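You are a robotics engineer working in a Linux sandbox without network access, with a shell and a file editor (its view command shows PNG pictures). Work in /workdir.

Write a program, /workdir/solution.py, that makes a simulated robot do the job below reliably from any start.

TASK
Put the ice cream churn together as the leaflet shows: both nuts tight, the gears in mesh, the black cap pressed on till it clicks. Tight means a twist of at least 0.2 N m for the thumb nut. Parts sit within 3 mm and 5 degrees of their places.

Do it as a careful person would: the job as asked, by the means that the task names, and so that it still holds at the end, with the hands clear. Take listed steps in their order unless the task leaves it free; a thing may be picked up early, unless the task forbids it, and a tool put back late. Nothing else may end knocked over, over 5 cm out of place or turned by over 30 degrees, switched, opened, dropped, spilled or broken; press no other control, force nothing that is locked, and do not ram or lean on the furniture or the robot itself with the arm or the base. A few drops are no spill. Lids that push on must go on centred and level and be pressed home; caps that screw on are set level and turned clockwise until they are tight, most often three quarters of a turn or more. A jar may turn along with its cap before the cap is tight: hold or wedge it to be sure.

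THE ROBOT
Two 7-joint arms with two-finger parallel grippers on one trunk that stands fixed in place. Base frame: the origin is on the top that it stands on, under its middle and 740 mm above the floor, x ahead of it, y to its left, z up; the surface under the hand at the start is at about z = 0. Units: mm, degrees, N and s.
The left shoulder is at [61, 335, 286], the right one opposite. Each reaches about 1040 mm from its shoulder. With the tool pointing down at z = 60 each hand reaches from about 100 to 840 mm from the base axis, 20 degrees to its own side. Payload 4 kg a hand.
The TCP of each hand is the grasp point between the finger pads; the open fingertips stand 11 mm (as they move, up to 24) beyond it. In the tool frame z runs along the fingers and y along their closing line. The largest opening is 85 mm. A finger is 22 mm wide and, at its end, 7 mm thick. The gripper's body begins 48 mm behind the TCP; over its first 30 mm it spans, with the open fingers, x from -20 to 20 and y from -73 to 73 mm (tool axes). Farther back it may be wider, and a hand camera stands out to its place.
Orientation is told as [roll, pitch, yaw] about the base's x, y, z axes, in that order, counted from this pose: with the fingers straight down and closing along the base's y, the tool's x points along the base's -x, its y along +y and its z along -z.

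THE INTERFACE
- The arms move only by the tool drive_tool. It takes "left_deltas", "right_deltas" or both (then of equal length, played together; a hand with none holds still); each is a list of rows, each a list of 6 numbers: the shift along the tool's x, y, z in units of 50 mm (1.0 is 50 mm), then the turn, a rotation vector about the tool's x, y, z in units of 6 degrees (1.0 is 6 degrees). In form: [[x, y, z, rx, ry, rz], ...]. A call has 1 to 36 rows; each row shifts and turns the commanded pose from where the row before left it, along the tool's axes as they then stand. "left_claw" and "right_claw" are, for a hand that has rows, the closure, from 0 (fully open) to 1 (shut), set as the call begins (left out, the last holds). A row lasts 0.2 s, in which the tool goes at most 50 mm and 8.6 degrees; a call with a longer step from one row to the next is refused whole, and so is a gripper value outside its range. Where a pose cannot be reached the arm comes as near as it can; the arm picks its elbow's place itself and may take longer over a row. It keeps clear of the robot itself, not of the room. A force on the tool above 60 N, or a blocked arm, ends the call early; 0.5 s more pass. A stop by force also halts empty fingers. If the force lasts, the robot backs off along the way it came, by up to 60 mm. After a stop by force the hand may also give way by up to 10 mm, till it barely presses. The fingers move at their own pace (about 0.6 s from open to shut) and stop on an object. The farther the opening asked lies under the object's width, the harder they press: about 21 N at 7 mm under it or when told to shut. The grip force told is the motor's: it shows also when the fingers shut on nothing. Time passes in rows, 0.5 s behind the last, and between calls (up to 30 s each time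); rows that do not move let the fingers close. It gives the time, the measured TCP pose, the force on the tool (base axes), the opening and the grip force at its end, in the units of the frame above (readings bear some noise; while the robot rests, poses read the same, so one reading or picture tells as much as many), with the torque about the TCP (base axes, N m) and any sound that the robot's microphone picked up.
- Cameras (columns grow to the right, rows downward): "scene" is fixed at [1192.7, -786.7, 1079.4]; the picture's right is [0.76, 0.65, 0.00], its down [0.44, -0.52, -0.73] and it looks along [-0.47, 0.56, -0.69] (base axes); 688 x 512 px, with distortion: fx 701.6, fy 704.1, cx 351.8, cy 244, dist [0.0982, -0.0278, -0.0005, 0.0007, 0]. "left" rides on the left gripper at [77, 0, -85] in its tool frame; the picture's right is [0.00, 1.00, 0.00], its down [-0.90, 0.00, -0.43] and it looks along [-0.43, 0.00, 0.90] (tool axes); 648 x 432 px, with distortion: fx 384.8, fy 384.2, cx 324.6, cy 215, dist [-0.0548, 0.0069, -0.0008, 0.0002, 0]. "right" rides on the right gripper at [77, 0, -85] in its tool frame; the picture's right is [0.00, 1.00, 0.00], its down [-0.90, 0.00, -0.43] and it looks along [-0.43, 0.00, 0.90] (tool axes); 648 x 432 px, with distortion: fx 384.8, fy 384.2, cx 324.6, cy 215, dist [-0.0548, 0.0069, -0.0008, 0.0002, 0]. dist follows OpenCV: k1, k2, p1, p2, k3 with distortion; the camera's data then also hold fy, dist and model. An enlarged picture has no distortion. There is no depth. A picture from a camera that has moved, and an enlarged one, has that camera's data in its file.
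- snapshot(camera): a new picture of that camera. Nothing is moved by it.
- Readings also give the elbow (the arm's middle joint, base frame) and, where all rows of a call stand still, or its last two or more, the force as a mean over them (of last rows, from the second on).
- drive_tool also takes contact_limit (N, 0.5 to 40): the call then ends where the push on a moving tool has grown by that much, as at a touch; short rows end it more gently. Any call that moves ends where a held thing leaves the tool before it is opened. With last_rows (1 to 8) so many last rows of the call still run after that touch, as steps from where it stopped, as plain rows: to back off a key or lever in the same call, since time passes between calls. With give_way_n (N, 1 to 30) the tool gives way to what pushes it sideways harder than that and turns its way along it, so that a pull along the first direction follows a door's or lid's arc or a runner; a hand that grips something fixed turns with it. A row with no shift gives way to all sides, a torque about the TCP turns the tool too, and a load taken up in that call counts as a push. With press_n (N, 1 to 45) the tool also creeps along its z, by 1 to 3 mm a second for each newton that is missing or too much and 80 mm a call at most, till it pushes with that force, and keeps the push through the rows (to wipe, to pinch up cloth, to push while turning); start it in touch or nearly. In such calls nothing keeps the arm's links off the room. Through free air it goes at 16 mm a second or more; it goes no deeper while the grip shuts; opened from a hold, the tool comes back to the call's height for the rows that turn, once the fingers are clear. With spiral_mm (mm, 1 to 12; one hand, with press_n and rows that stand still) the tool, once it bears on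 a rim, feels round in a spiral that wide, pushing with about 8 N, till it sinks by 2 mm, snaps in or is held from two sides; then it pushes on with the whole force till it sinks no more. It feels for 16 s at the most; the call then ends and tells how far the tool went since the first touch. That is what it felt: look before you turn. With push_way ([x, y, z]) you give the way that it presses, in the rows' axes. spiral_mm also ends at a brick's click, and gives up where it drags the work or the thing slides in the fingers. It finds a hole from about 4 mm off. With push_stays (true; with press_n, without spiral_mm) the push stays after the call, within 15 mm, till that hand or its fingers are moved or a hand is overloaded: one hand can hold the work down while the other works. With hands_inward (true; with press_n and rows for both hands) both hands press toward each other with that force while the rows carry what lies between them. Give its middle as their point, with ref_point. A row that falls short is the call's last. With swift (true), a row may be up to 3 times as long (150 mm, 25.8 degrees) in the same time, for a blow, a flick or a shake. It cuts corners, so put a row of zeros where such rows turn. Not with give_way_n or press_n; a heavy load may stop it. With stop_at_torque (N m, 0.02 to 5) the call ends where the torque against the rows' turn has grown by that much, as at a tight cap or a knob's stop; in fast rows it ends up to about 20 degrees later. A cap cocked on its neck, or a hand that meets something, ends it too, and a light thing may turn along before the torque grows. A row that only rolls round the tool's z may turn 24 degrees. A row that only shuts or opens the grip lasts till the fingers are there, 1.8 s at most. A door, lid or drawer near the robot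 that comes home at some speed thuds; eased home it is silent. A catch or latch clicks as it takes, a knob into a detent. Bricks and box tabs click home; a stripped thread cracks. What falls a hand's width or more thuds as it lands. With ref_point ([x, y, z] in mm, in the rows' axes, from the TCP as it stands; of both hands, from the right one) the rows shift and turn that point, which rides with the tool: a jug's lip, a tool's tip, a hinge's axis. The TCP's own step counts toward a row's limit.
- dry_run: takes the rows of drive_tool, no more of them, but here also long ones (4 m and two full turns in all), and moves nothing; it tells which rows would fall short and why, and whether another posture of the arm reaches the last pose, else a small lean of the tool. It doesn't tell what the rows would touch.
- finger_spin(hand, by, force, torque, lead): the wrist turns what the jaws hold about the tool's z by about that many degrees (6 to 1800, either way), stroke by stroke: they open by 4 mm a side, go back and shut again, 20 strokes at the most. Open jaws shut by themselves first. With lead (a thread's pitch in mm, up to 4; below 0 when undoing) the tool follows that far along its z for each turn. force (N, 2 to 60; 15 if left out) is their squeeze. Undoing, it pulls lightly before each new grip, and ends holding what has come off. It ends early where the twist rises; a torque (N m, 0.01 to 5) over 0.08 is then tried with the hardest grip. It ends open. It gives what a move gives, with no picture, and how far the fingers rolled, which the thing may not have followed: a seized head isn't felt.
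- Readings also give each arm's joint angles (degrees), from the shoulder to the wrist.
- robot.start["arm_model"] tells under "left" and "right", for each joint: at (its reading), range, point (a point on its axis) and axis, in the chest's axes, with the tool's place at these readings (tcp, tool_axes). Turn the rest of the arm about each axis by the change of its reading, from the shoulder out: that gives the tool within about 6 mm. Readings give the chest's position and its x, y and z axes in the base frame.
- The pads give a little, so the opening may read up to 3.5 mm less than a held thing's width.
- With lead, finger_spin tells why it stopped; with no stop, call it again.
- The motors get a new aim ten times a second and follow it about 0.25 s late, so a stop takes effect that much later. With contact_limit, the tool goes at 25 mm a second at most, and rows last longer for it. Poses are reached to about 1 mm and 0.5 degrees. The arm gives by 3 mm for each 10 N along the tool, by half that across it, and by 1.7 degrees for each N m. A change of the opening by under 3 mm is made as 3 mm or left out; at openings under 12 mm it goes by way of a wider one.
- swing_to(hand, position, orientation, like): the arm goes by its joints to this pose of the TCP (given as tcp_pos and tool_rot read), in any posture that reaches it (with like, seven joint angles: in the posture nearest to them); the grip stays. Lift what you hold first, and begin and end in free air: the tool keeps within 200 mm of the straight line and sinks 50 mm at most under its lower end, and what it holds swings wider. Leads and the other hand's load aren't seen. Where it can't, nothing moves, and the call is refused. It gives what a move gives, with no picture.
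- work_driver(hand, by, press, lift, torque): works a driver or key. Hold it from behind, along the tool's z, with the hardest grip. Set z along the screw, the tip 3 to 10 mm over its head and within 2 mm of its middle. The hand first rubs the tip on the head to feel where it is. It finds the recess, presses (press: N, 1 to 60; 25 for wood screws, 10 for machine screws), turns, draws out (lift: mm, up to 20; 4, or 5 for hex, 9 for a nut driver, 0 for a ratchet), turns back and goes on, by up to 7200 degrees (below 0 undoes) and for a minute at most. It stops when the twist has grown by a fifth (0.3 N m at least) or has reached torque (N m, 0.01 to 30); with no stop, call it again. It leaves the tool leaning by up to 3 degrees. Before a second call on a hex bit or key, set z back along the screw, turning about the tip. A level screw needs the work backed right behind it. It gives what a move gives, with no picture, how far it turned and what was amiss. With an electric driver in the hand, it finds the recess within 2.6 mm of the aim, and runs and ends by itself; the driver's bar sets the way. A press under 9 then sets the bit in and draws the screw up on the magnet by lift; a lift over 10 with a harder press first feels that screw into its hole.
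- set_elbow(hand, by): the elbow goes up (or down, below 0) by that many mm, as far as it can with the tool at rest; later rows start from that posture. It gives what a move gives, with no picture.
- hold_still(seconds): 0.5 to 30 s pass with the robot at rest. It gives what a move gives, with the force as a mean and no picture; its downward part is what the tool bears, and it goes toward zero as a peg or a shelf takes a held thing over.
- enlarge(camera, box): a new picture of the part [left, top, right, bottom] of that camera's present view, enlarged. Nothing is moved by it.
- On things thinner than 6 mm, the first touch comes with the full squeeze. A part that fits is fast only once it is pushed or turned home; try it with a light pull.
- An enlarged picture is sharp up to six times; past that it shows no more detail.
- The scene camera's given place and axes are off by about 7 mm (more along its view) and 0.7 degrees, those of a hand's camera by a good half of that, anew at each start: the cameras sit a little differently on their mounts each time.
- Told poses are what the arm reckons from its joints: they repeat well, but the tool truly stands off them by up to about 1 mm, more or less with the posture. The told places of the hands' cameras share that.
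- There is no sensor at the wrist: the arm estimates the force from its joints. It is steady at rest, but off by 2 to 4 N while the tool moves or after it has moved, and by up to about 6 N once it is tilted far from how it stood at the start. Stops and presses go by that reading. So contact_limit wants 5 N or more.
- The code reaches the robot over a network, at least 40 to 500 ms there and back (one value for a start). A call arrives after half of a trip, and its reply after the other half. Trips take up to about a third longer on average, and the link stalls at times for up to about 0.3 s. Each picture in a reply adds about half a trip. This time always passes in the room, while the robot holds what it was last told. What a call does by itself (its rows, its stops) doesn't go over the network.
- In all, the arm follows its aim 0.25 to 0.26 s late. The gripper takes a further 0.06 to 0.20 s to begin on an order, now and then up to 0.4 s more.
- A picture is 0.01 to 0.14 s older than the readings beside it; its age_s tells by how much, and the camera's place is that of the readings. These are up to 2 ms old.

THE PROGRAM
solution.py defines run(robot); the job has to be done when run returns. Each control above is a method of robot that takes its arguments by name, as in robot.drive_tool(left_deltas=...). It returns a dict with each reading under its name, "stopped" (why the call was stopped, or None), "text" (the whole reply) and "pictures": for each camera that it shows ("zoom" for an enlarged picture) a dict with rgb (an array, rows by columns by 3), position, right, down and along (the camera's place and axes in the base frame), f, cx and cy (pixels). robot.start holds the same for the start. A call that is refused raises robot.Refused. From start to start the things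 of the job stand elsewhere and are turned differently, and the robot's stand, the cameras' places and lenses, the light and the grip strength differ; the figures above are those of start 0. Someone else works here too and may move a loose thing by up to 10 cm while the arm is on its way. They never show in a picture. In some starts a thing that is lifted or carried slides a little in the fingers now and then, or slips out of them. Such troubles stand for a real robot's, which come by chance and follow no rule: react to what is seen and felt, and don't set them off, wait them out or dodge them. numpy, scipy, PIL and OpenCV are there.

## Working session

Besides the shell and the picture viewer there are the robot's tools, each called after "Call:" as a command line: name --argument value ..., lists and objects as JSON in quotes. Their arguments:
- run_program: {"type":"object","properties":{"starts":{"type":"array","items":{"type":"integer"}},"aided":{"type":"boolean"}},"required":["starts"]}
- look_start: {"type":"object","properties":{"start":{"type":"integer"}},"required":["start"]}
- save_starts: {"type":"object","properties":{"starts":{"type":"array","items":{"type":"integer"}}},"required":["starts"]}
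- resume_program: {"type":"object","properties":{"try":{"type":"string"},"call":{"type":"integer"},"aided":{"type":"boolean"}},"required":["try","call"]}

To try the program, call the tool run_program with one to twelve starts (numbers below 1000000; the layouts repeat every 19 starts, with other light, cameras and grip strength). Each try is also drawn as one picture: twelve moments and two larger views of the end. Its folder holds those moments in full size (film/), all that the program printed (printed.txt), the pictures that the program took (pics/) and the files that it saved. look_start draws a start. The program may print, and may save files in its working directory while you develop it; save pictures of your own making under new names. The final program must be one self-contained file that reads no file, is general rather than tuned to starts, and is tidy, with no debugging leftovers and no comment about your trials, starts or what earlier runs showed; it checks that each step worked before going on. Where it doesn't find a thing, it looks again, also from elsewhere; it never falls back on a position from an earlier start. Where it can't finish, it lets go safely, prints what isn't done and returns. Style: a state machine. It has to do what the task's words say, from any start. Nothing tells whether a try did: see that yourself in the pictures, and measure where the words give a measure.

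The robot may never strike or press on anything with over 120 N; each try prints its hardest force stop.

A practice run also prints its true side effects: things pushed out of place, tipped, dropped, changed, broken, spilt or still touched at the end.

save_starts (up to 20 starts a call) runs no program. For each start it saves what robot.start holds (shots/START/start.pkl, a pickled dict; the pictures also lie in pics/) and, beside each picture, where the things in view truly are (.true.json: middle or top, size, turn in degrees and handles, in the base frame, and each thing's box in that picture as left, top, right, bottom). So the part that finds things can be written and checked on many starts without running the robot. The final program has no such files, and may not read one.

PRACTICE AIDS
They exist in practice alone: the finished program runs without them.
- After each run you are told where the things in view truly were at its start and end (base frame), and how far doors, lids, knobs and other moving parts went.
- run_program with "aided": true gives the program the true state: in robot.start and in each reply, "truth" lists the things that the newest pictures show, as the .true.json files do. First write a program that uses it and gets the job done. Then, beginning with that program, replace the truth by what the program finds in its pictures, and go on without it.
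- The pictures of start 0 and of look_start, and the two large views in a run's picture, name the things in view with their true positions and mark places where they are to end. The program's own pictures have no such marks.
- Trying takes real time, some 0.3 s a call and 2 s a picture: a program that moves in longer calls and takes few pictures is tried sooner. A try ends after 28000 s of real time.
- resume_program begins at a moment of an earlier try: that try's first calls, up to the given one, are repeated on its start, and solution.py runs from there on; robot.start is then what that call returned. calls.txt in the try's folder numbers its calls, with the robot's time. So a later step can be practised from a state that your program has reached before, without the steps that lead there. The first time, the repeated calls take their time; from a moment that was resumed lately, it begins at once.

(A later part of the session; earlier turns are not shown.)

Call:
run_program --starts '[3,5,6,10,12,16,18,15,14,9,4,7]'

```text
start 3: the program ran to its end; ended at 308 s after 134 calls; force stops 0; side effects: none; picture: runs/010_start3/film.png
truly, at the start (base frame, mm): steel canister middle [480.0, -438.0, 69.0], turned -175.0 degrees; freezer block middle [640.0, -147.0, 64.0], turned -160.0 degrees; freezer block middle [605.0, -293.0, 64.0], turned 90.0 degrees; freezer block middle [465.0, -215.0, 64.0], turned 90.0 degrees; freezer block middle [465.0, -283.0, 64.0], turned -90.0 degrees; churn paddle middle [445.0, 210.0, 94.0], turned 90.0 degrees; white canister lid middle [646.0, -453.0, 25.0], turned -99.0 degrees; red bridge middle [530.0, 121.0, 36.0], turned 0.0 degrees; small gear middle [652.0, 36.0, 22.0], turned -11.0 degrees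; crank gear middle [570.0, 239.0, 31.0], turned -174.0 degrees; thumb nut middle [662.0, 244.0, 19.0], turned 122.0 degrees; thumb nut middle [687.0, 360.0, 12.0], turned 159.0 degrees; pin cap middle [413.0, 254.0, 20.0], turned -79.0 degrees; ice cream churn leaflet middle [212.0, -8.0, 133.0], turned 92.0 degrees; churn pail middle [500.0, -55.0, 95.0], turned 90.0 degrees; ice cream churn board middle [530.0, -55.0, 17.0], turned 90.0 degrees
truly, at the end (base frame, mm): steel canister middle [499.0, -55.0, 79.0], turned -127.0 degrees; freezer block middle [640.0, -147.0, 64.0], turned -160.0 degrees; freezer block middle [605.0, -293.0, 64.0], turned 90.0 degrees; freezer block middle [465.0, -215.0, 64.0], turned 90.0 degrees; freezer block middle [465.0, -284.0, 64.0], turned -90.0 degrees; churn paddle middle [445.0, 210.0, 94.0], turned 90.0 degrees; white canister lid middle [646.0, -453.0, 25.0], turned -99.0 degrees; red bridge middle [530.0, 121.0, 36.0], turned 0.0 degrees; small gear middle [652.0, 36.0, 22.0], turned -11.0 degrees; crank gear middle [570.0, 239.0, 31.0], turned -174.0 degrees; thumb nut middle [662.0, 244.0, 19.0], turned 122.0 degrees; thumb nut middle [687.0, 360.0, 12.0], turned 159.0 degrees; pin cap middle [413.0, 254.0, 20.0], turned -79.0 degrees; churn pail middle [500.0, -55.0, 95.0], turned 90.0 degrees; ice cream churn board middle [530.0, -55.0, 17.0], turned 90.0 degrees
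carry: the right arm can't reach
carry: the right arm can't reach
align: the right arm can't reach
align: the right arm can't reach
carry: the right arm can't reach
carry: the right arm can't reach
carry: the right arm can't reach
Not done: freezer block, freezer block, freezer block, freezer block, paddle, lid, bridge, thumb nut, thumb nut, small gear, crank gear, black cap

start 5: the program ran to its end; ended at 1083 s after 350 calls; force stops 0; side effects: none; picture: runs/010_start5/film.png
truly, at the start (base frame, mm): steel canister middle [452.0, -389.0, 63.0], turned -57.0 degrees; freezer block middle [605.0, -105.0, 64.0], turned -90.0 degrees; freezer block middle [605.0, -193.0, 64.0], turned 90.0 degrees; freezer block middle [465.0, -115.0, 64.0], turned 90.0 degrees; freezer block middle [465.0, -183.0, 64.0], turned -90.0 degrees; churn paddle middle [445.0, 310.0, 94.0], turned 90.0 degrees; white canister lid middle [636.0, -318.0, 25.0], turned 48.0 degrees; red bridge middle [530.0, 221.0, 36.0], turned 0.0 degrees; small gear middle [453.0, 454.0, 17.0], turned -34.0 degrees; crank gear middle [578.0, 317.0, 31.0], turned -44.0 degrees; thumb nut middle [677.0, 211.0, 19.0], turned 119.0 degrees; thumb nut middle [394.0, 400.0, 19.0], turned 170.0 degrees; pin cap middle [676.0, 383.0, 20.0], turned 43.0 degrees; churn pail middle [500.0, 45.0, 95.0], turned 90.0 degrees; ice cream churn leaflet middle [197.0, 45.0, 133.0], turned 94.0 degrees; ice cream churn board middle [530.0, 45.0, 17.0], turned 90.0 degrees
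truly, at the end (base frame, mm): steel canister middle [500.0, 46.0, 79.0], turned 7.0 degrees; freezer block middle [540.0, 85.0, 74.0], turned 45.0 degrees; freezer block middle [461.0, 84.0, 74.0], turned 135.0 degrees; freezer block middle [541.0, 5.0, 74.0], turned -45.0 degrees; white canister lid middle [500.0, 46.0, 143.0], turned 31.0 degrees; red bridge middle [478.0, 46.0, 176.0], turned 90.0 degrees; small gear middle [501.0, 46.0, 181.0], turned -123.0 degrees; crank gear middle [457.0, 46.0, 191.0], turned -76.0 degrees; thumb nut middle [500.0, 133.0, 178.0], turned 78.0 degrees; thumb nut middle [500.0, -43.0, 178.0], turned 93.0 degrees; pin cap middle [457.0, 46.0, 190.0], turned 41.0 degrees; yellow t-shirt middle [222.0, -559.0, 33.0], its own corners (two of the hem, then the upper outer ends) [[237.0, -515.0, 1.0], [241.0, -570.0, 1.0], [241.0, -658.0, 1.0], [170.0, -514.0, 1.0]], the middle of its top edge [220.0, -589.0, 57.0], 19% lying open
The churn is put together.

start 6: the program ran to its end; ended at 1081 s after 372 calls; force stops 0; side effects: none; picture: runs/010_start6/film.png
truly, at the start (base frame, mm): steel canister middle [385.0, -375.0, 69.0], turned -175.0 degrees; freezer block middle [555.0, -155.0, 64.0], turned -90.0 degrees; freezer block middle [555.0, -243.0, 64.0], turned 90.0 degrees; freezer block middle [415.0, -165.0, 64.0], turned 90.0 degrees; freezer block middle [375.0, -262.0, 64.0], turned -147.0 degrees; churn paddle middle [395.0, 260.0, 94.0], turned 90.0 degrees; white canister lid middle [622.0, -348.0, 25.0], turned 84.0 degrees; red bridge middle [480.0, 171.0, 36.0], turned 0.0 degrees; small gear middle [625.0, 289.0, 22.0], turned -171.0 degrees; crank gear middle [550.0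, 270.0, 31.0], turned 90.0 degrees; thumb nut middle [384.0, 355.0, 19.0], turned 89.0 degrees; thumb nut middle [534.0, 409.0, 12.0], turned -175.0 degrees; pin cap middle [483.0, 351.0, 20.0], turned 71.0 degrees; ice cream churn leaflet middle [207.0, 64.0, 133.0], turned 92.0 degrees; churn pail middle [450.0, -5.0, 95.0], turned 90.0 degrees; ice cream churn board middle [480.0, -5.0, 17.0], turned 90.0 degrees
truly, at the end (base frame, mm): steel canister middle [450.0, -5.0, 79.0], turned -143.0 degrees; freezer block middle [490.0, -44.0, 74.0], turned -45.0 degrees; freezer block middle [409.0, 34.0, 74.0], turned 135.0 degrees; freezer block middle [492.0, 33.0, 74.0], turned 44.0 degrees; freezer block middle [409.0, -44.0, 74.0], turned -135.0 degrees; churn paddle middle [450.0, -6.0, 108.0], turned 60.0 degrees; white canister lid middle [450.0, -5.0, 143.0], turned 127.0 degrees; red bridge middle [430.0, -5.0, 176.0], turned 89.0 degrees; small gear middle [450.0, -6.0, 181.0], turned 148.0 degrees; crank gear middle [408.0, -5.0, 191.0], turned 52.0 degrees; thumb nut middle [450.0, -93.0, 178.0], turned 21.0 degrees; thumb nut middle [451.0, 83.0, 178.0], turned -132.0 degrees; pin cap middle [408.0, -5.0, 190.0], turned 54.0 degrees; yellow t-shirt middle [172.0, -609.0, 33.0], its own corners (two of the hem, then the upper outer ends) [[187.0, -565.0, 1.0], [191.0, -620.0, 1.0], [191.0, -708.0, 1.0], [120.0, -564.0, 1.0]], the middle of its top edge [170.0, -639.0, 57.0], 19% lying open
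The churn is put together.

start 10: the program ran to its end; ended at 1321 s after 419 calls; force stops 0; side effects: none; picture: runs/010_start10/film.png
truly, at the start (base frame, mm): steel canister middle [474.0, -334.0, 69.0], turned -60.0 degrees; freezer block middle [630.0, -111.0, 64.0], turned 83.0 degrees; freezer block middle [596.0, -219.0, 64.0], turned 92.0 degrees; freezer block middle [465.0, -115.0, 64.0], turned 90.0 degrees; freezer block middle [415.0, -194.0, 64.0], turned -104.0 degrees; churn paddle middle [445.0, 310.0, 94.0], turned 90.0 degrees; white canister lid middle [610.0, -313.0, 25.0], turned 86.0 degrees; red bridge middle [530.0, 221.0, 36.0], turned 0.0 degrees; small gear middle [349.0, 378.0, 12.0], turned 88.0 degrees; crank gear middle [554.0, 323.0, 31.0], turned -141.0 degrees; thumb nut middle [654.0, 68.0, 19.0], turned 66.0 degrees; thumb nut middle [636.0, 479.0, 8.0], turned -26.0 degrees; pin cap middle [679.0, 211.0, 20.0], turned 69.0 degrees; churn pail middle [500.0, 45.0, 95.0], turned 90.0 degrees; ice cream churn leaflet middle [247.0, 6.0, 133.0], turned 91.0 degrees; ice cream churn board middle [530.0, 45.0, 17.0], turned 90.0 degrees
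truly, at the end (base frame, mm): steel canister middle [500.0, 46.0, 79.0], turned -30.0 degrees; freezer block middle [540.0, 84.0, 74.0], turned 44.0 degrees; freezer block middle [461.0, 7.0, 74.0], turned -135.0 degrees; freezer block middle [459.0, 86.0, 74.0], turned 135.0 degrees; freezer block middle [540.0, 6.0, 74.0], turned -45.0 degrees; white canister lid middle [500.0, 46.0, 143.0], turned 127.0 degrees; red bridge middle [479.0, 46.0, 176.0], turned 90.0 degrees; small gear middle [499.0, 45.0, 181.0], turned -28.0 degrees; crank gear middle [458.0, 46.0, 191.0], turned 161.0 degrees; thumb nut middle [500.0, -43.0, 178.0], turned 19.0 degrees; thumb nut middle [501.0, 133.0, 178.0], turned -23.0 degrees; pin cap middle [458.0, 46.0, 190.0], turned -1.0 degrees; yellow t-shirt middle [222.0, -559.0, 33.0], its own corners (two of the hem, then the upper outer ends) [[237.0, -515.0, 1.0], [241.0, -570.0, 1.0], [241.0, -658.0, 1.0], [170.0, -514.0, 1.0]], the middle of its top edge [220.0, -589.0, 57.0], 19% lying open
The churn is put together.

start 12: the program ran to its end; ended at 757 s after 286 calls; force stops 0; side effects: ices block0 is still touched; picture: runs/010_start12/film.png
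truly, at the start (base frame, mm): steel canister middle [515.0, -331.0, 69.0], turned -29.0 degrees; freezer block middle [655.0, -105.0, 64.0], turned -90.0 degrees; freezer block middle [641.0, -197.0, 64.0], turned -103.0 degrees; freezer block middle [515.0, -115.0, 64.0], turned 90.0 degrees; freezer block middle [515.0, -183.0, 64.0], turned -90.0 degrees; churn paddle middle [495.0, 310.0, 94.0], turned 90.0 degrees; white canister lid middle [652.0, -331.0, 25.0], turned 126.0 degrees; red bridge middle [580.0, 221.0, 36.0], turned 0.0 degrees; small gear middle [700.0, 397.0, 22.0], turned -165.0 degrees; crank gear middle [581.0, 328.0, 31.0], turned -55.0 degrees; thumb nut middle [719.0, 347.0, 19.0], turned -146.0 degrees; thumb nut middle [535.0, 459.0, 12.0], turned -5.0 degrees; pin cap middle [468.0, 307.0, 20.0], turned -28.0 degrees; churn pail middle [550.0, 45.0, 95.0], turned 90.0 degrees; ice cream churn leaflet middle [290.0, 6.0, 133.0], turned 86.0 degrees; ice cream churn board middle [580.0, 45.0, 17.0], turned 90.0 degrees
truly, at the end (base frame, mm): steel canister middle [548.0, 44.0, 79.0], turned 0.0 degrees; freezer block middle [399.0, 563.0, 318.0], turned 101.0 degrees; freezer block middle [508.0, 85.0, 74.0], turned 137.0 degrees; freezer block middle [510.0, 6.0, 74.0], turned -133.0 degrees; freezer block middle [590.0, 5.0, 74.0], turned -45.0 degrees; churn paddle middle [495.0, 310.0, 94.0], turned 90.0 degrees; white canister lid middle [652.0, -331.0, 25.0], turned 126.0 degrees; red bridge middle [580.0, 221.0, 36.0], turned 0.0 degrees; small gear middle [700.0, 397.0, 22.0], turned -165.0 degrees; crank gear middle [581.0, 328.0, 31.0], turned -55.0 degrees; thumb nut middle [719.0, 347.0, 19.0], turned -146.0 degrees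; thumb nut middle [535.0, 459.0, 12.0], turned -5.0 degrees; pin cap middle [468.0, 307.0, 20.0], turned -28.0 degrees; ice cream churn leaflet middle [290.0, 6.0, 133.0], turned 86.0 degrees; churn pail middle [550.0, 45.0, 95.0], turned 90.0 degrees; ice cream churn board middle [580.0, 45.0, 17.0], turned 90.0 degrees
insert: the freezer block stays 6 mm above its seat
align: the freezer block can't be put in as it is held
grasp: the freezer block slipped out of the fingers
grasp: the freezer block slipped out of the fingers
approach: the freezer block has been moved
grasp: the fingers met something on the way to the freezer block
survey: not every part could be found
Not done: freezer block, paddle, lid, bridge, thumb nut, thumb nut, small gear, crank gear, black cap

start 16: the program ran to its end; ended at 1241 s after 438 calls; force stops 0; side effects: none; picture: runs/010_start16/film.png
truly, at the start (base frame, mm): steel canister middle [452.0, -345.0, 69.0], turned -136.0 degrees; freezer block middle [621.0, -156.0, 64.0], turned -93.0 degrees; freezer block middle [605.0, -243.0, 64.0], turned 90.0 degrees; freezer block middle [465.0, -165.0, 64.0], turned 90.0 degrees; freezer block middle [410.0, -233.0, 64.0], turned 106.0 degrees; churn paddle middle [445.0, 260.0, 94.0], turned 90.0 degrees; white canister lid middle [620.0, -389.0, 25.0], turned 5.0 degrees; red bridge middle [530.0, 171.0, 36.0], turned 0.0 degrees; small gear middle [519.0, 286.0, 22.0], turned 82.0 degrees; crank gear middle [689.0, 311.0, 29.0], turned 107.0 degrees; thumb nut middle [667.0, 431.0, 8.0], turned 24.0 degrees; thumb nut middle [400.0, 298.0, 19.0], turned -70.0 degrees; pin cap middle [580.0, 249.0, 20.0], turned 4.0 degrees; churn pail middle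 [500.0, -5.0, 95.0], turned 90.0 degrees; ice cream churn board middle [530.0, -5.0, 17.0], turned 90.0 degrees; ice cream churn leaflet middle [220.0, -25.0, 133.0], turned 83.0 degrees
truly, at the end (base frame, mm): steel canister middle [501.0, -4.0, 79.0], turned -112.0 degrees; freezer block middle [541.0, 34.0, 74.0], turned 45.0 degrees; freezer block middle [542.0, -45.0, 74.0], turned -45.0 degrees; freezer block middle [462.0, -45.0, 74.0], turned -136.0 degrees; freezer block middle [459.0, 35.0, 74.0], turned 134.0 degrees; white canister lid middle [501.0, -4.0, 143.0], turned 52.0 degrees; red bridge middle [480.0, -4.0, 176.0], turned 90.0 degrees; small gear middle [501.0, -5.0, 181.0], turned 60.0 degrees; crank gear middle [458.0, -4.0, 191.0], turned 76.0 degrees; thumb nut middle [501.0, 82.0, 178.0], turned 93.0 degrees; thumb nut middle [500.0, -94.0, 178.0], turned -121.0 degrees; pin cap middle [458.0, -4.0, 190.0], turned 5.0 degrees; yellow t-shirt middle [222.0, -609.0, 33.0], its own corners (two of the hem, then the upper outer ends) [[237.0, -565.0, 1.0], [241.0, -620.0, 1.0], [241.0, -708.0, 1.0], [170.0, -564.0, 1.0]], the middle of its top edge [220.0, -639.0, 57.0], 19% lying open
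align: the freezer block can't be put in as it is held
align: the freezer block can't be put in as it is held
The churn is put together.

start 18: the program ran to its end; ended at 1277 s after 388 calls; force stops 0; side effects: none; picture: runs/010_start18/film.png
truly, at the start (base frame, mm): steel canister middle [425.0, -374.0, 69.0], turned 160.0 degrees; freezer block middle [555.0, -155.0, 64.0], turned -90.0 degrees; freezer block middle [563.0, -255.0, 64.0], turned 71.0 degrees; freezer block middle [430.0, -170.0, 64.0], turned -88.0 degrees; freezer block middle [415.0, -233.0, 64.0], turned -90.0 degrees; churn paddle middle [395.0, 260.0, 94.0], turned 90.0 degrees; white canister lid middle [568.0, -436.0, 19.0], turned -53.0 degrees; red bridge middle [480.0, 171.0, 36.0], turned 0.0 degrees; small gear middle [355.0, 404.0, 17.0], turned 166.0 degrees; crank gear middle [462.0, 264.0, 31.0], turned -25.0 degrees; thumb nut middle [627.0, 191.0, 19.0], turned -70.0 degrees; thumb nut middle [345.0, 286.0, 19.0], turned 75.0 degrees; pin cap middle [606.0, 296.0, 20.0], turned 22.0 degrees; churn pail middle [450.0, -5.0, 95.0], turned 90.0 degrees; ice cream churn board middle [480.0, -5.0, 17.0], turned 90.0 degrees; ice cream churn leaflet middle [167.0, -47.0, 133.0], turned 87.0 degrees
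truly, at the end (base frame, mm): steel canister middle [451.0, -5.0, 79.0], turned -165.0 degrees; freezer block middle [411.0, -44.0, 74.0], turned -135.0 degrees; freezer block middle [410.0, 34.0, 74.0], turned 135.0 degrees; freezer block middle [491.0, 35.0, 74.0], turned 44.0 degrees; freezer block middle [491.0, -44.0, 74.0], turned -44.0 degrees; churn paddle middle [451.0, -5.0, 108.0], turned 60.0 degrees; white canister lid middle [451.0, -5.0, 143.0], turned 23.0 degrees; red bridge middle [430.0, -4.0, 176.0], turned 90.0 degrees; small gear middle [451.0, -5.0, 181.0], turned 60.0 degrees; crank gear middle [408.0, -4.0, 191.0], turned -68.0 degrees; thumb nut middle [450.0, -93.0, 178.0], turned -132.0 degrees; thumb nut middle [450.0, 83.0, 178.0], turned 46.0 degrees; pin cap middle [408.0, -4.0, 190.0], turned -44.0 degrees; yellow t-shirt middle [172.0, -609.0, 33.0], its own corners (two of the hem, then the upper outer ends) [[187.0, -565.0, 1.0], [191.0, -620.0, 1.0], [191.0, -708.0, 1.0], [120.0, -564.0, 1.0]], the middle of its top edge [170.0, -639.0, 57.0], 19% lying open
align: the freezer block can't be put in as it is held
align: the freezer block can't be put in as it is held
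The churn is put together.

start 15: the program ran to its end; ended at 1329 s after 470 calls; force stops 0; side effects: none; picture: runs/010_start15/film.png
truly, at the start (base frame, mm): steel canister middle [231.0, -209.0, 69.0], turned 164.0 degrees; freezer block middle [495.0, -148.0, 64.0], turned -135.0 degrees; freezer block middle [433.0, -211.0, 64.0], turned 45.0 degrees; freezer block middle [389.0, -57.0, 64.0], turned 45.0 degrees; freezer block middle [273.0, -94.0, 64.0], turned 18.0 degrees; churn paddle middle [675.0, 258.0, 94.0], turned 45.0 degrees; white canister lid middle [349.0, -368.0, 21.0], turned 63.0 degrees; red bridge middle [672.0, 135.0, 36.0], turned -45.0 degrees; small gear middle [832.0, 337.0, 12.0], turned -49.0 degrees; crank gear middle [716.0, 207.0, 31.0], turned 134.0 degrees; thumb nut middle [712.0, -6.0, 19.0], turned -26.0 degrees; thumb nut middle [606.0, 258.0, 19.0], turned -148.0 degrees; pin cap middle [716.0, 367.0, 20.0], turned -132.0 degrees; churn pail middle [527.0, 32.0, 95.0], turned 45.0 degrees; ice cream churn board middle [548.0, 11.0, 17.0], turned 45.0 degrees
truly, at the end (base frame, mm): steel canister middle [526.0, 32.0, 79.0], turned -150.0 degrees; freezer block middle [527.0, -24.0, 74.0], turned -90.0 degrees; freezer block middle [583.0, 31.0, 74.0], turned 0.0 degrees; freezer block middle [471.0, 31.0, 74.0], turned -180.0 degrees; freezer block middle [525.0, 88.0, 74.0], turned 90.0 degrees; white canister lid middle [526.0, 32.0, 143.0], turned 172.0 degrees; red bridge middle [512.0, 48.0, 176.0], turned 45.0 degrees; small gear middle [527.0, 32.0, 181.0], turned 10.0 degrees; crank gear middle [498.0, 63.0, 191.0], turned 105.0 degrees; thumb nut middle [464.0,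 -30.0, 178.0], turned -114.0 degrees; thumb nut middle [589.0, 94.0, 178.0], turned -175.0 degrees; pin cap middle [497.0, 63.0, 190.0], turned -171.0 degrees; ice cream churn leaflet middle [355.0, 275.0, 133.0], turned 60.0 degrees
align: the freezer block can't be put in as it is held
align: the freezer block can't be put in as it is held
grasp: the freezer block slipped out of the fingers
The churn is put together.

start 14: the program ran to its end; ended at 1184 s after 410 calls; force stops 0; side effects: none; picture: runs/010_start14/film.png
truly, at the start (base frame, mm): steel canister middle [686.0, -219.0, 69.0], turned 135.0 degrees; freezer block middle [643.0, 0.0, 64.0], turned -45.0 degrees; freezer block middle [665.0, -60.0, 64.0], turned -48.0 degrees; freezer block middle [504.0, -125.0, 64.0], turned 149.0 degrees; freezer block middle [557.0, -170.0, 64.0], turned -39.0 degrees; churn paddle middle [237.0, 180.0, 94.0], turned 135.0 degrees; white canister lid middle [780.0, -164.0, 25.0], turned 49.0 degrees; red bridge middle [360.0, 177.0, 36.0], turned 45.0 degrees; small gear middle [308.0, 327.0, 22.0], turned -43.0 degrees; crank gear middle [305.0, 244.0, 31.0], turned -139.0 degrees; thumb nut middle [282.0, 399.0, 19.0], turned -42.0 degrees; thumb nut middle [239.0, 105.0, 19.0], turned 160.0 degrees; pin cap middle [192.0, 145.0, 20.0], turned -93.0 degrees; churn pail middle [463.0, 32.0, 95.0], turned 135.0 degrees; ice cream churn leaflet middle [251.0, -154.0, 133.0], turned 144.0 degrees; ice cream churn board middle [484.0, 53.0, 17.0], turned 135.0 degrees
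truly, at the end (base frame, mm): steel canister middle [465.0, 31.0, 79.0], turned 165.0 degrees; freezer block middle [464.0, 88.0, 74.0], turned 87.0 degrees; freezer block middle [520.0, 32.0, 74.0], turned 0.0 degrees; freezer block middle [408.0, 31.0, 74.0], turned -180.0 degrees; freezer block middle [464.0, -24.0, 74.0], turned -90.0 degrees; churn paddle middle [464.0, 31.0, 108.0], turned 103.0 degrees; white canister lid middle [464.0, 31.0, 143.0], turned 68.0 degrees; red bridge middle [449.0, 17.0, 176.0], turned 135.0 degrees; small gear middle [463.0, 32.0, 181.0], turned -77.0 degrees; crank gear middle [434.0, 2.0, 191.0], turned -176.0 degrees; thumb nut middle [526.0, -31.0, 178.0], turned -116.0 degrees; thumb nut middle [402.0, 94.0, 178.0], turned 125.0 degrees; pin cap middle [433.0, 2.0, 190.0], turned -48.0 degrees
align: the freezer block can't be put in as it is held
align: the freezer block can't be put in as it is held
The churn is put together.

start 9: the program ran to its end; ended at 1149 s after 376 calls; force stops 0; side effects: none; picture: runs/010_start9/film.png
truly, at the start (base frame, mm): steel canister middle [215.0, -211.0, 69.0], turned -48.0 degrees; freezer block middle [495.0, -148.0, 64.0], turned -135.0 degrees; freezer block middle [433.0, -211.0, 64.0], turned 45.0 degrees; freezer block middle [389.0, -57.0, 64.0], turned 45.0 degrees; freezer block middle [321.0, -88.0, 64.0], turned 36.0 degrees; churn paddle middle [675.0, 258.0, 94.0], turned 45.0 degrees; white canister lid middle [357.0, -320.0, 25.0], turned -108.0 degrees; red bridge middle [672.0, 135.0, 36.0], turned -45.0 degrees; small gear middle [498.0, 170.0, 22.0], turned 168.0 degrees; crank gear middle [817.0, 250.0, 31.0], turned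 14.0 degrees; thumb nut middle [592.0, 253.0, 19.0], turned -31.0 degrees; thumb nut middle [712.0, 398.0, 12.0], turned 37.0 degrees; pin cap middle [698.0, 236.0, 20.0], turned -159.0 degrees; ice cream churn leaflet middle [379.0, 255.0, 133.0], turned 48.0 degrees; churn pail middle [527.0, 32.0, 95.0], turned 45.0 degrees; ice cream churn board middle [548.0, 11.0, 17.0], turned 45.0 degrees
truly, at the end (base frame, mm): steel canister middle [526.0, 33.0, 79.0], turned -8.0 degrees; freezer block middle [471.0, 32.0, 74.0], turned -180.0 degrees; freezer block middle [526.0, -24.0, 74.0], turned -89.0 degrees; freezer block middle [583.0, 32.0, 74.0], turned 0.0 degrees; freezer block middle [526.0, 90.0, 74.0], turned 90.0 degrees; churn paddle middle [527.0, 32.0, 108.0], turned 15.0 degrees; white canister lid middle [526.0, 33.0, 143.0], turned -137.0 degrees; red bridge middle [512.0, 47.0, 176.0], turned 45.0 degrees; small gear middle [527.0, 32.0, 181.0], turned -166.0 degrees; crank gear middle [496.0, 62.0, 191.0], turned 8.0 degrees; thumb nut middle [465.0, -30.0, 178.0], turned -75.0 degrees; thumb nut middle [589.0, 95.0, 178.0], turned -75.0 degrees; pin cap middle [496.0, 62.0, 190.0], turned -128.0 degrees; ice cream churn leaflet middle [379.0, 255.0, 133.0], turned 48.0 degrees
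The churn is put together.

start 4: the program ran to its end; ended at 1242 s after 391 calls; force stops 0; side effects: none; picture: runs/010_start4/film.png
truly, at the start (base frame, mm): steel canister middle [499.0, -451.0, 69.0], turned -73.0 degrees; freezer block middle [655.0, -205.0, 64.0], turned -90.0 degrees; freezer block middle [655.0, -293.0, 64.0], turned 90.0 degrees; freezer block middle [515.0, -215.0, 64.0], turned 90.0 degrees; freezer block middle [442.0, -314.0, 64.0], turned 101.0 degrees; churn paddle middle [495.0, 210.0, 94.0], turned 90.0 degrees; white canister lid middle [659.0, -450.0, 25.0], turned -41.0 degrees; red bridge middle [580.0, 121.0, 36.0], turned 0.0 degrees; small gear middle [664.0, 314.0, 22.0], turned -41.0 degrees; crank gear middle [710.0, -21.0, 31.0], turned 40.0 degrees; thumb nut middle [762.0, 217.0, 8.0], turned -112.0 degrees; thumb nut middle [725.0, 119.0, 19.0], turned 157.0 degrees; pin cap middle [456.0, 331.0, 20.0], turned -139.0 degrees; churn pail middle [550.0, -55.0, 95.0], turned 90.0 degrees; ice cream churn leaflet middle [257.0, -40.0, 133.0], turned 80.0 degrees; ice cream churn board middle [580.0, -55.0, 17.0], turned 90.0 degrees
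truly, at the end (base frame, mm): steel canister middle [549.0, -54.0, 79.0], turned -45.0 degrees; freezer block middle [590.0, -94.0, 74.0], turned -45.0 degrees; freezer block middle [589.0, -14.0, 74.0], turned 44.0 degrees; freezer block middle [510.0, -95.0, 74.0], turned -135.0 degrees; freezer block middle [510.0, -15.0, 74.0], turned 135.0 degrees; white canister lid middle [550.0, -54.0, 143.0], turned 1.0 degrees; red bridge middle [529.0, -53.0, 176.0], turned 90.0 degrees; small gear middle [550.0, -54.0, 181.0], turned -102.0 degrees; crank gear middle [507.0, -53.0, 191.0], turned 68.0 degrees; thumb nut middle [549.0, -143.0, 178.0], turned -26.0 degrees; thumb nut middle [550.0, 33.0, 178.0], turned 138.0 degrees; pin cap middle [507.0, -53.0, 190.0], turned 124.0 degrees; yellow t-shirt middle [272.0, -659.0, 33.0], its own corners (two of the hem, then the upper outer ends) [[287.0, -615.0, 1.0], [291.0, -670.0, 1.0], [291.0, -758.0, 1.0], [220.0, -614.0, 1.0]], the middle of its top edge [270.0, -689.0, 57.0], 19% lying open
The churn is put together.

start 7: the program ran to its end; ended at 1257 s after 453 calls; force stops 0; side effects: none; picture: runs/010_start7/film.png
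truly, at the start (base frame, mm): steel canister middle [478.0, -265.0, 69.0], turned -144.0 degrees; freezer block middle [685.0, -36.0, 64.0], turned 155.0 degrees; freezer block middle [655.0, -143.0, 64.0], turned 90.0 degrees; freezer block middle [500.0, -51.0, 64.0], turned -95.0 degrees; freezer block middle [444.0, -162.0, 64.0], turned -80.0 degrees; churn paddle middle [495.0, 360.0, 94.0], turned 90.0 degrees; white canister lid middle [721.0, -295.0, 21.0], turned 28.0 degrees; red bridge middle [580.0, 271.0, 36.0], turned 0.0 degrees; small gear middle [724.0, 353.0, 22.0], turned -176.0 degrees; crank gear middle [435.0, 440.0, 31.0], turned -84.0 degrees; thumb nut middle [677.0, 162.0, 19.0], turned 91.0 degrees; thumb nut middle [585.0, 342.0, 19.0], turned -44.0 degrees; pin cap middle [708.0, 266.0, 20.0], turned 22.0 degrees; churn pail middle [550.0, 95.0, 95.0], turned 90.0 degrees; ice cream churn board middle [580.0, 95.0, 17.0], turned 90.0 degrees; ice cream churn leaflet middle [247.0, 89.0, 133.0], turned 86.0 degrees
truly, at the end (base frame, mm): steel canister middle [549.0, 94.0, 79.0], turned -129.0 degrees; freezer block middle [590.0, 134.0, 74.0], turned 44.0 degrees; freezer block middle [511.0, 135.0, 74.0], turned 135.0 degrees; freezer block middle [510.0, 54.0, 74.0], turned -135.0 degrees; freezer block middle [590.0, 56.0, 74.0], turned -45.0 degrees; churn paddle middle [550.0, 94.0, 108.0], turned 60.0 degrees; white canister lid middle [549.0, 94.0, 143.0], turned 60.0 degrees; red bridge middle [528.0, 95.0, 176.0], turned 90.0 degrees; small gear middle [550.0, 95.0, 181.0], turned 150.0 degrees; crank gear middle [507.0, 95.0, 191.0], turned -127.0 degrees; thumb nut middle [550.0, 183.0, 178.0], turned 65.0 degrees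; thumb nut middle [550.0, 7.0, 178.0], turned -100.0 degrees; pin cap middle [507.0, 95.0, 190.0], turned 63.0 degrees; yellow t-shirt middle [272.0, -509.0, 33.0], its own corners (two of the hem, then the upper outer ends) [[287.0, -465.0, 1.0], [291.0, -520.0, 1.0], [291.0, -608.0, 1.0], [220.0, -464.0, 1.0]], the middle of its top edge [270.0, -539.0, 57.0], 19% lying open
insert: the freezer block stays 6 mm above its seat
insert: the freezer block stays 6 mm above its seat
grasp: the lid slipped out of the fingers
carry: the bridge slipped out of the fingers
The churn is put together.
```

```bash
cd /workdir/dev; cp -r src src_v3; python3 lv.py 010:3 70 140 aj | cut -c1-330
```

```text
70 190s {n8 claw 0.0} [465.9 -480.9 291.3] [-0.1 0.2 70.4] [-0.4 0.4 -2.9] 85.1 j [74.7 -97.5] 
72 192s {n8 claw 0.0} [594.6 -370.9 289.3] [0.1 -0.2 99.9] [-0.5 -2.1 -1.0] 85.1 j [84.6 -89.1] 
73 194s set_elbow {hand: right by: 26.57} [594.6 -371.0 290.5] [0.0 -0.2 100.3] [-2.2 0.0 0.3] 85.1 j [82.6 -79.2] 
74 194s RECOG 017_74_recog_canister [481.31 -437.97 67.85] match 0.73 len 1320 merit 1033 (480.8 -437.6 9.7 yaw -1.2 tilt 0.1)
74 194s STATE choose canister
74 194s STATE approach plan right canister final from (480.8 -437.6 9.7 yaw -1.2 tilt 0.1) lean 0 grip [-39.6 0. 121.41] goal (500.4 -55.4 21.1 yaw 45.0 tilt 0.0)
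75 198s {n7 claw 0.68} [459.4 -429.5 188.8] [-0.1 -0.4 90.0] [-1.5 -0.8 -1.0] 26.3 j [56.3 -89.0] 
77 201s {n2} [442.2 -436.8 177.2] [0.1 0.1 89.0] [-0.6 1.3 -1.3] 26.3 j [53.5 -89.2] 
78 201s TRACK 018 canister match 0.75 len 617 (481.1 -437.4 10.1 yaw -0.8 tilt 0.1) d=[0.29 0.19 0.36] r=[-0.04 -0.09 0.37]
78 201s STATE grasp canister
79 205s {n13 contact_limit: 6.0} [442.5 -437.6 132.2] [0.0 -0.4 89.0] [-1.4 0.1 -1.8] 26.3 j [45.9 -91.3] 
80 206s {n1 claw 1.0} [442.5 -437.5 132.3] [0.0 -0.4 89.1] [-1.1 0.6 -2.0] 3.9 j [45.9 -91.3] 
81 208s {n6} [441.8 -437.8 167.2] [-0.2 -0.2 89.1] [-0.9 0.0 -3.4] 3.9 j [51.5 -89.3] 
81 208s STATE carry canister
82 208s HELD 019 canister match 0.81 len 419 tool axes d=[0.85 0.36 0.49] r=[-0.37 0.12 0.98] hold [0.85 -39.24 121.9]
83 215s {n24} [473.3 -84.8 254.2] [-0.6 -0.4 136.2] [-0.5 0.8 -4.8] 3.9 j [76.3 -98.4] 
84 216s set_elbow {hand: right by: 46.03} [473.2 -84.8 253.3] [-0.5 -0.3 136.1] [-1.4 -0.1 -5.2] 3.9 j [75.3 -96.5] {right hand out of reach approached as far as the arm can: row 1}
84 216s STATE align canister
85 219s {n7} [403.2 -85.2 258.7] [-0.5 -0.4 136.0] [-0.9 -0.8 -4.2] 3.9 j [71.9 -102.7] 
87 222s {n7} [474.1 -83.8 252.7] [-0.3 0.0 136.0] [-1.1 -0.7 -2.6] 3.9 j [76.5 -99.0] 
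89 223s {n2} [473.0 -83.6 253.7] [-0.7 -0.2 136.0] [-1.4 -1.7 -3.3] 3.9 j [76.1 -98.9] 
90 223s HELD 020 canister match 0.78 len 402 tool axes d=[0.13 0.08 0.2] r=[-0.07 0.07 0.18] hold [0.98 -39.16 122.09]
90 223s TRACK 021 pail match 0.72 len 3143 (499.2 -53.7 10.4 yaw 90.2 tilt 0.2) d=[-1.19 1.69 -0.72] r=[0.12 0.13 0.2]
90 223s STATE insert canister
91 227s {n5} [472.0 -83.3 243.1] [-0.5 -0.2 136.5] [-0.2 0.2 -4.1] 3.9 j [74.8 -99.2] 
92 232s {n24 contact_limit: 6.0} [472.2 -82.8 142.2] [-0.5 -0.2 136.5] [-0.5 -1.7 1.0] 3.9 j [62.1 -106.4] 
92 232s STATE let_go canister
93 234s {n1 claw 0.84} [471.9 -82.9 142.2] [-0.5 -0.2 136.5] [-0.5 -1.1 -2.5] 14.0 j [62.0 -106.4] 
94 236s {n6} [472.0 -83.2 172.9] [-0.5 -0.2 136.5] [-0.3 -1.4 -2.3] 14.0 j [66.0 -104.7] 
94 236s STATE verify canister
95 238s {n1 claw 0.0} [472.0 -83.1 172.7] [-0.5 -0.2 136.5] [-0.2 -1.4 -2.2] 85.1 j [66.0 -104.7] 
96 238s TRACK 022 canister match 0.82 len 534 (499.0 -54.1 20.3 yaw 45.0 tilt 0.1) d=[-0.2 -0.37 -0.04] r=[-0.02 -0.06 -0.22]
96 238s STATE choose canister
96 238s STATE approach plan right block final from (464.7 -289.2 12.7 yaw -89.9 tilt 0.6) lean 1 grip [0. 0. 111.92] goal (543.2 -97.4 20.4 yaw -44.8 tilt 0.0)
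97 247s {n11 claw 0.54} [465.2 -288.1 186.0] [0.3 0.6 89.8] [-2.0 0.2 -1.6] 39.2 j [59.0 -119.8] 
98 249s set_elbow {hand: right by: 32.28} [465.5 -287.6 186.7] [0.2 0.6 89.8] [-0.3 0.3 -0.7] 39.2 j [55.2 -103.8] 
100 252s {n2} [465.6 -287.9 170.0] [0.0 0.1 90.3] [-0.2 1.2 -2.8] 39.2 j [52.3 -105.5] 
101 252s TRACK 025 block match 0.61 len 301 (465.5 -288.0 12.3 yaw -89.6 tilt 0.3) d=[0.76 1.16 -0.37] r=[0.48 -0.28 0.36]
101 252s STATE grasp block
102 256s {n13 contact_limit: 6.0} [466.0 -288.6 124.8] [-0.4 0.3 90.3] [-1.6 1.1 -1.9] 39.2 j [46.7 -118.7] 
103 257s {n1 claw 1.0} [466.0 -288.6 124.8] [-0.4 0.3 90.3] [-3.2 1.5 -1.5] 17.9 j [46.7 -118.7] 
104 259s {n6} [465.8 -288.6 160.4] [-0.4 0.3 90.3] [0.0 -0.2 -4.2] 17.9 j [52.3 -116.2] 
104 259s STATE carry block
105 259s HELD 026 block match 0.66 len 282 tool axes d=[-1.59 1.06 1.95] r=[-0.69 -0.2 0.46] hold [-1.59 1.06 113.87]
106 264s {n18} [543.7 -99.3 265.5] [-0.9 0.1 136.0] [-0.8 -0.3 -4.0] 17.9 j [84.9 -94.8] 
107 265s set_elbow {hand: right by: 59.7} [543.7 -99.3 265.1] [-0.9 0.2 136.0] [-2.0 2.0 -4.6] 17.9 j [83.7 -93.2] {right hand out of reach approached as far as the arm can: row 1}
107 265s STATE align block
108 268s {n7} [495.1 -50.6 270.6] [-0.8 -0.2 136.0] [0.3 1.1 -3.4] 17.9 j [88.9 -109.0] 
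110 271s {n10} [544.2 -63.8 267.2] [-0.8 0.2 135.4] [-0.6 0.9 -3.9] 17.9 j [99.6 -109.4] {right hand out of reach approached as far as the arm can: row 7 (row 7: joint 1 at its end (1 is at the shoulder); short by 15.0 mm and 0.0 degrees)}
110 271s TROUBLE align the right arm cant reach
110 271s STATE recover block
110 271s STATE carry block
111 271s HELD 027 block match 0.69 len 294 tool axes d=[0.13 -0.09 0.35] r=[0.05 0.09 -0.01] hold [-1.46 0.96 114.22]
112 273s {n5} [544.9 -99.3 265.5] [-0.9 0.2 135.5] [-2.3 0.6 -4.0] 17.9 j [98.6 -108.2] 
113 275s set_elbow {hand: right by: 135.42} [545.0 -99.1 264.7] [-0.8 0.3 136.0] [-1.3 1.0 -3.9] 17.9 j [84.0 -93.5] {right hand out of reach approached as far as the arm can: row 1}
113 275s STATE align block
114 277s {n7} [495.6 -50.3 270.8] [-0.7 0.0 136.0] [-0.1 -0.3 -2.9] 17.9 j [90.4 -110.2] 
116 280s {n10} [545.1 -64.0 267.1] [-0.8 0.2 135.5] [0.4 0.9 -4.1] 17.9 j [100.0 -109.4] {right hand out of reach approached as far as the arm can: row 7 (row 7: joint 1 at its end (1 is at the shoulder); short by 15.0 mm and 0.0 degrees)}
116 280s TROUBLE align the right arm cant reach
116 280s STATE recover block
116 280s STATE put_back block
116 280s STATE carry block
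117 280s HELD 028 block match 0.67 len 288 tool axes d=[-0.07 -0.07 0.18] r=[0.04 0.02 0.03] hold [-1.53 0.89 114.4]
118 282s {n19} [545.1 -65.2 277.4] [-1.2 0.0 135.0] [-2.5 -1.0 -1.9] 17.9 j [96.9 -106.6] {right hand out of reach approached as far as the arm can: row 2 (row 2: joint 1 at its end (1 is at the shoulder); short by 19.0 mm and 0.0 degrees)}
118 282s TROUBLE carry the right arm cant reach
118 282s STATE recover block
118 282s STATE put_back block
118 282s STATE carry block
119 282s HELD 029 block match 0.67 len 291 tool axes d=[0.04 -0.15 0.09] r=[0.07 0.06 -0.11] hold [-1.49 0.74 114.49]
120 284s {n18} [546.1 -65.8 287.7] [-1.2 0.0 135.0] [-1.4 0.8 -3.1] 17.9 j [99.6 -107.0] {right hand out of reach approached as far as the arm can: row 2 (row 2: joint 1 at its end (1 is at the shoulder); short by 19.0 mm and 0.0 degrees)}
120 284s TROUBLE carry the right arm cant reach
120 284s STATE recover block
120 284s STATE put_back block
120 284s STATE carry block
121 284s HELD 030 block match 0.67 len 288 tool axes d=[-0.05 -0.22 0.21] r=[-0.06 -0.03 -0.41] hold [-1.54 0.53 114.7]
122 286s {n18} [548.1 -67.7 298.2] [-1.8 -0.2 134.5] [0.4 0.1 -3.9] 17.9 j [100.2 -106.6] {right hand out of reach approached as far as the arm can: row 2 (row 2: joint 1 at its end (1 is at the shoulder); short by 19.0 mm and 1.0 degrees)}
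122 286s TROUBLE carry the right arm cant reach
122 286s STATE recover block
122 286s STATE put_back block
122 286s STATE carry block
123 286s HELD 031 block match 0.67 len 290 tool axes d=[0.02 0.11 -0.02] r=[0.12 0.06 0.31] hold [-1.53 0.64 114.68]
124 291s {n17} [465.0 -289.3 161.4] [-0.5 0.0 90.7] [-0.3 -0.2 -4.1] 17.9 j [74.5 -147.5] 
125 294s set_elbow {hand: right by: 136.96} [465.3 -289.7 161.9] [-0.6 0.1 90.7] [-0.4 -1.3 -4.1] 17.9 j [49.8 -104.1] 
125 294s STATE set_down block
126 294s HELD 032 block match 0.67 len 283 tool axes d=[-0.07 0.31 -0.34] r=[-0.13 -0.04 0.11] hold [-1.6 0.95 114.34]
127 297s {n11 contact_limit: 6.0} [465.7 -289.8 125.8] [-1.1 0.0 90.7] [-1.3 -0.1 -3.3] 17.9 j [45.6 -118.0] 
128 299s {n1 claw 0.69} [465.7 -289.8 125.8] [-1.1 0.0 90.7] [-1.4 0.3 -1.3] 27.2 j [45.6 -118.0] 
129 301s {n6} [465.1 -290.0 157.9] [-1.1 0.0 90.7] [-1.0 0.4 -2.0] 27.2 j [50.7 -115.6] 
130 303s {n8 claw 0.0} [443.0 -324.0 287.4] [0.1 -0.6 60.7] [-0.9 0.3 -1.3] 84.8 j [71.2 -126.7] 
132 306s {n8 claw 0.0} [587.9 -235.3 284.6] [0.3 0.2 90.6] [-2.5 2.5 -1.9] 84.8 j [84.9 -115.3] 
133 307s set_elbow {hand: right by: 31.86} [587.8 -235.4 284.7] [0.2 0.2 90.5] [-0.7 -0.9 -1.7] 84.8 j [83.6 -112.1] {right hand out of reach approached as far as the arm can: row 1}
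134 307s RECOG 033_134_recog_block [465.18 -282.4 62.78] match 0.65 len 708 merit 484 (466.3 -289.0 11.7 yaw -89.4 tilt 0.5)
134 307s STATE choose block
134 307s DEV STOP
134 307s END
```

```bash
cd /workdir/dev; python3 lv.py 010:12 130 235 | cut -c1-300
```

```text
130 294s HELD 039 block match 0.59 len 321 tool axes d=[-0.25 -0.14 -0.39] r=[-0.02 0.08 -0.] hold [-0.25 -0.14 111.53]
137 308s HELD 040 block match 0.46 len 250 tool axes d=[-0.88 -0.26 0.56] r=[0.12 -0.75 5.42] hold [-1.13 -0.4 112.09]
137 308s TRACK 041 pail match 0.77 len 2516 (551.1 44.4 10.6 yaw 89.9 tilt 0.1) d=[0.32 -0.17 -0.1] r=[0.03 -0.05 -0.08]
139 318s {n28 contact_limit: 6.0} [506.3 88.4 136.5] [0.1 0.6 140.1] [2.4 0.4 -1.2] 17.5 TOUCH 
140 318s HELD 042 block match 0.56 len 112 tool axes d=[-3.29 0.43 0.02] r=[-0.35 -2.7 0.67] hold [-4.42 0.03 112.11]
142 321s {n6 contact_limit: 6.0} [504.5 89.8 136.8] [0.0 3.3 142.4] [-0.1 -0.4 -1.2] 17.5 TOUCH 
143 321s HELD 043 block match 0.56 len 135 tool axes d=[-2.05 -0.7 -0.03] r=[0.45 -1.45 1.] hold [-6.47 -0.67 112.07]
145 324s {n6 contact_limit: 6.0} [504.5 90.2 136.6] [0.3 4.9 140.7] [1.9 0.8 -0.5] 17.5 TOUCH 
146 324s HELD 044 block match 0.60 len 135 tool axes d=[-0.67 -0.09 -0.17] r=[-0. -0.57 0.84] hold [-7.14 -0.76 111.91]
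147 334s {n5 press_n: 8.0  spiral_mm: 3.0} [504.1 87.2 136.9] [-0.8 4.8 140.4] [0.4 0.6 1.0] 18.2 stopped in row 5 (right hand): it sank and bears again or is held from two sides {the right tool went since the first touch: [-0.5 -3.0 0.3]}
149 337s {n6 contact_limit: 6.0} [505.6 89.4 136.4] [0.4 4.9 145.0] [1.3 -0.7 -1.3] 18.2 TOUCH 
150 337s HELD 045 block match 0.58 len 123 tool axes d=[-3.51 -0.36 -0.17] r=[0.16 -2.17 0.15] hold [-9.98 -1.03 111.91]
152 340s {n6 contact_limit: 6.0} [504.3 90.8 136.4] [0.6 7.3 139.2] [1.1 0.3 -1.6] 18.2 TOUCH 
153 340s HELD 046 block match 0.62 len 133 tool axes d=[-2. -0.36 -0.15] r=[0.2 -1.18 0.16] hold [-11.98 -1.4 111.76]
154 342s TROUBLE insert the block stays 6 mm above its seat
156 346s HELD 047 block match 0.59 len 316 tool axes d=[0.48 0.59 1.2] r=[-0.2 1.08 -0.23] hold [-11.5 -0.81 112.96]
163 355s HELD 048 block match 0.58 len 312 tool axes d=[-0.05 0.02 0.1] r=[-0.02 0.02 0.07] hold [-11.55 -0.79 113.06]
163 355s TRACK 049 pail match 0.78 len 2652 (551.0 44.6 10.7 yaw 89.8 tilt 0.1) d=[-0.08 0.22 0.17] r=[0.03 -0.06 -0.07]
163 355s TROUBLE align the block cant be put in as it is held
165 357s HELD 050 block match 0.58 len 312 tool axes d=[-0.01 0.06 0.03] r=[-0.05 -0.01 -0.03] hold [-11.57 -0.73 113.08]
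167 364s HELD 051 block match 0.62 len 334 tool axes d=[0.03 0.05 -0.11] r=[-0.06 -0.09 -0.21] hold [-11.54 -0.68 112.98]
168 367s {n11 contact_limit: 6.0} [640.2 -204.6 126.2] [0.1 7.0 -95.5] [0.3 0.4 3.8] 18.2 
174 375s STATE approach plan right block final from (641.2 -202.7 11.5 yaw -102.4 tilt 0.2) lean 0 grip [0. 0. 111.92] goal (507.3 88.5 20.7 yaw 134.8 tilt 0.0)
178 384s TRACK 053 block match 0.70 len 343 (641.5 -202.8 11.1 yaw -102.5 tilt 0.5) d=[0.36 -0.08 -0.39] r=[-0.25 -0.08 -0.08]
179 388s {n13 contact_limit: 6.0} [640.2 -202.2 122.6] [-0.1 0.1 77.4] [0.7 -1.2 0.0] 39.6 
182 391s HELD 054 block match 0.65 len 276 tool axes d=[-0.22 0.24 0.03] r=[-0.18 0.33 0.2] hold [-0.22 0.24 111.95]
190 408s HELD 055 block match 0.50 len 208 tool axes d=[2.2 0.97 0.59] r=[-0.74 0.77 -3.51] hold [1.98 1.22 112.53]
190 408s TRACK 056 pail match 0.70 len 2562 (550.8 44.4 10.6 yaw 89.9 tilt 0.1) d=[-0.18 -0.22 -0.11] r=[0.01 -0.1 0.07]
192 418s {n28 contact_limit: 6.0} [506.6 89.4 137.0] [-0.6 -0.9 -48.4] [0.9 -0.8 -0.7] 18.2 TOUCH 
193 418s HELD 057 block match 0.62 len 90 tool axes d=[1.2 -0.86 0.09] r=[0.7 -0.33 -1.15] hold [3.18 0.35 112.62]
194 436s {n5 press_n: 8.0  spiral_mm: 3.0} [506.0 88.4 136.1] [0.9 -0.8 -50.5] [2.2 3.7 5.9] 18.2 {the right tool went since the first touch: [-0.2 -1.1 -0.4]}
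196 438s {n5 contact_limit: 6.0} [505.7 88.2 136.0] [-0.9 -1.0 -47.5] [-0.1 1.6 -0.4] 18.2 TOUCH 
197 438s HELD 058 block match 0.61 len 84 tool axes d=[-0. 0.13 0.06] r=[0.06 -0.86 0.8] hold [1.98 1.35 112.59]
198 455s {n5 press_n: 8.0  spiral_mm: 3.0} [503.6 86.4 135.6] [-0.1 -1.1 -46.1] [0.8 2.0 -0.2] 18.2 stopped in row 5 (right hand): it sank and bears again or is held from two sides {the right tool went since the first touch: [-2.2 -2.2 -0.4]}
200 457s {n6 contact_limit: 6.0} [506.4 89.1 135.8] [-1.0 -1.0 -49.5] [1.2 -0.9 -1.0] 18.2 TOUCH 
201 457s HELD 059 block match 0.62 len 84 tool axes d=[0.37 0.31 0.09] r=[-0.07 -0.81 1.39] hold [2.35 1.52 112.62]
202 475s {n5 press_n: 8.0  spiral_mm: 3.0} [505.1 86.0 135.1] [0.3 -0.9 -48.8] [3.8 7.7 3.4] 18.2 {the right tool went since the first touch: [-1.5 -3.4 -0.5]}
205 478s TRACK 060 block match 0.48 len 107 (506.4 87.5 19.4 yaw 137.2 tilt 0.1) d=[-0.71 -0.75 -1.24] r=[0.08 -0.06 2.69]
205 478s STATE approach plan left block final from (652.7 -110.9 10.3 yaw -90.7 tilt 1.0) lean 14 grip [-7.18 0. 110.64] goal (594.8 88.1 20.6 yaw 44.9 tilt 0.0)
210 497s TRACK 063 block match 0.62 len 275 (653.9 -110.9 10.7 yaw -90.0 tilt 0.2) d=[1.23 -0.01 0.39] r=[-0.73 -0.36 0.72]
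211 500s {n12 contact_limit: 6.0} [654.9 -104.2 121.1] [0.0 14.9 89.8] [0.1 -0.6 1.7] 39.3 
213 503s {n6} [655.1 -104.7 156.2] [-0.1 14.9 90.3] [0.2 0.2 0.4] 0.0 stopped in row 6 (left hand): the held thing left the tool 
213 503s TROUBLE grasp the block slipped out of the fingers
214 504s STATE survey block
219 512s TRACK 065 pail match 0.57 len 2576 (548.4 43.7 10.9 yaw 90.3 tilt 0.0) d=[-0.65 -0.11 -0.07] r=[-0.01 0. 0.03]
219 512s STATE approach plan left block final from (654.8 -111.6 8.0 yaw -88.2 tilt 0.4) lean 15 grip [-7.18 0. 110.64] goal (594.8 88.1 20.6 yaw 44.9 tilt 0.0)
223 523s TRACK 068 block match 0.57 len 255 (654.4 -109.5 8.7 yaw -87.1 tilt 0.1) d=[-0.4 2.09 0.68] r=[0.16 -0.45 1.06]
224 526s {n12 contact_limit: 6.0} [654.7 -102.3 118.9] [0.0 15.0 92.9] [-0.5 0.6 0.4] 39.9 
226 529s {n6} [655.0 -101.9 154.6] [-0.1 15.0 92.8] [0.7 -0.7 -0.4] 0.0 stopped in row 6 (left hand): the held thing left the tool 
226 529s TROUBLE grasp the block slipped out of the fingers
227 530s STATE survey block
231 537s TRACK 070 pail match 0.57 len 2582 (548.2 43.8 10.9 yaw 90.3 tilt 0.0) d=[-0.33 -0. -0.07] r=[-0.02 -0. 0.04]
231 537s STATE approach plan left block final from (660.2 -119.2 0.9 yaw -90.4 tilt 0.1) lean 15 grip [-7.18 0. 110.64] goal (594.8 88.1 20.6 yaw 44.9 tilt 0.0)
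235 548s TRACK 073 block match 0.44 len 199 (652.5 -113.3 1.0 yaw -92.3 tilt 1.8) d=[-7.66 5.87 0.09] r=[-1.48 1.16 -2.]
235 548s TROUBLE approach the block has been moved
```

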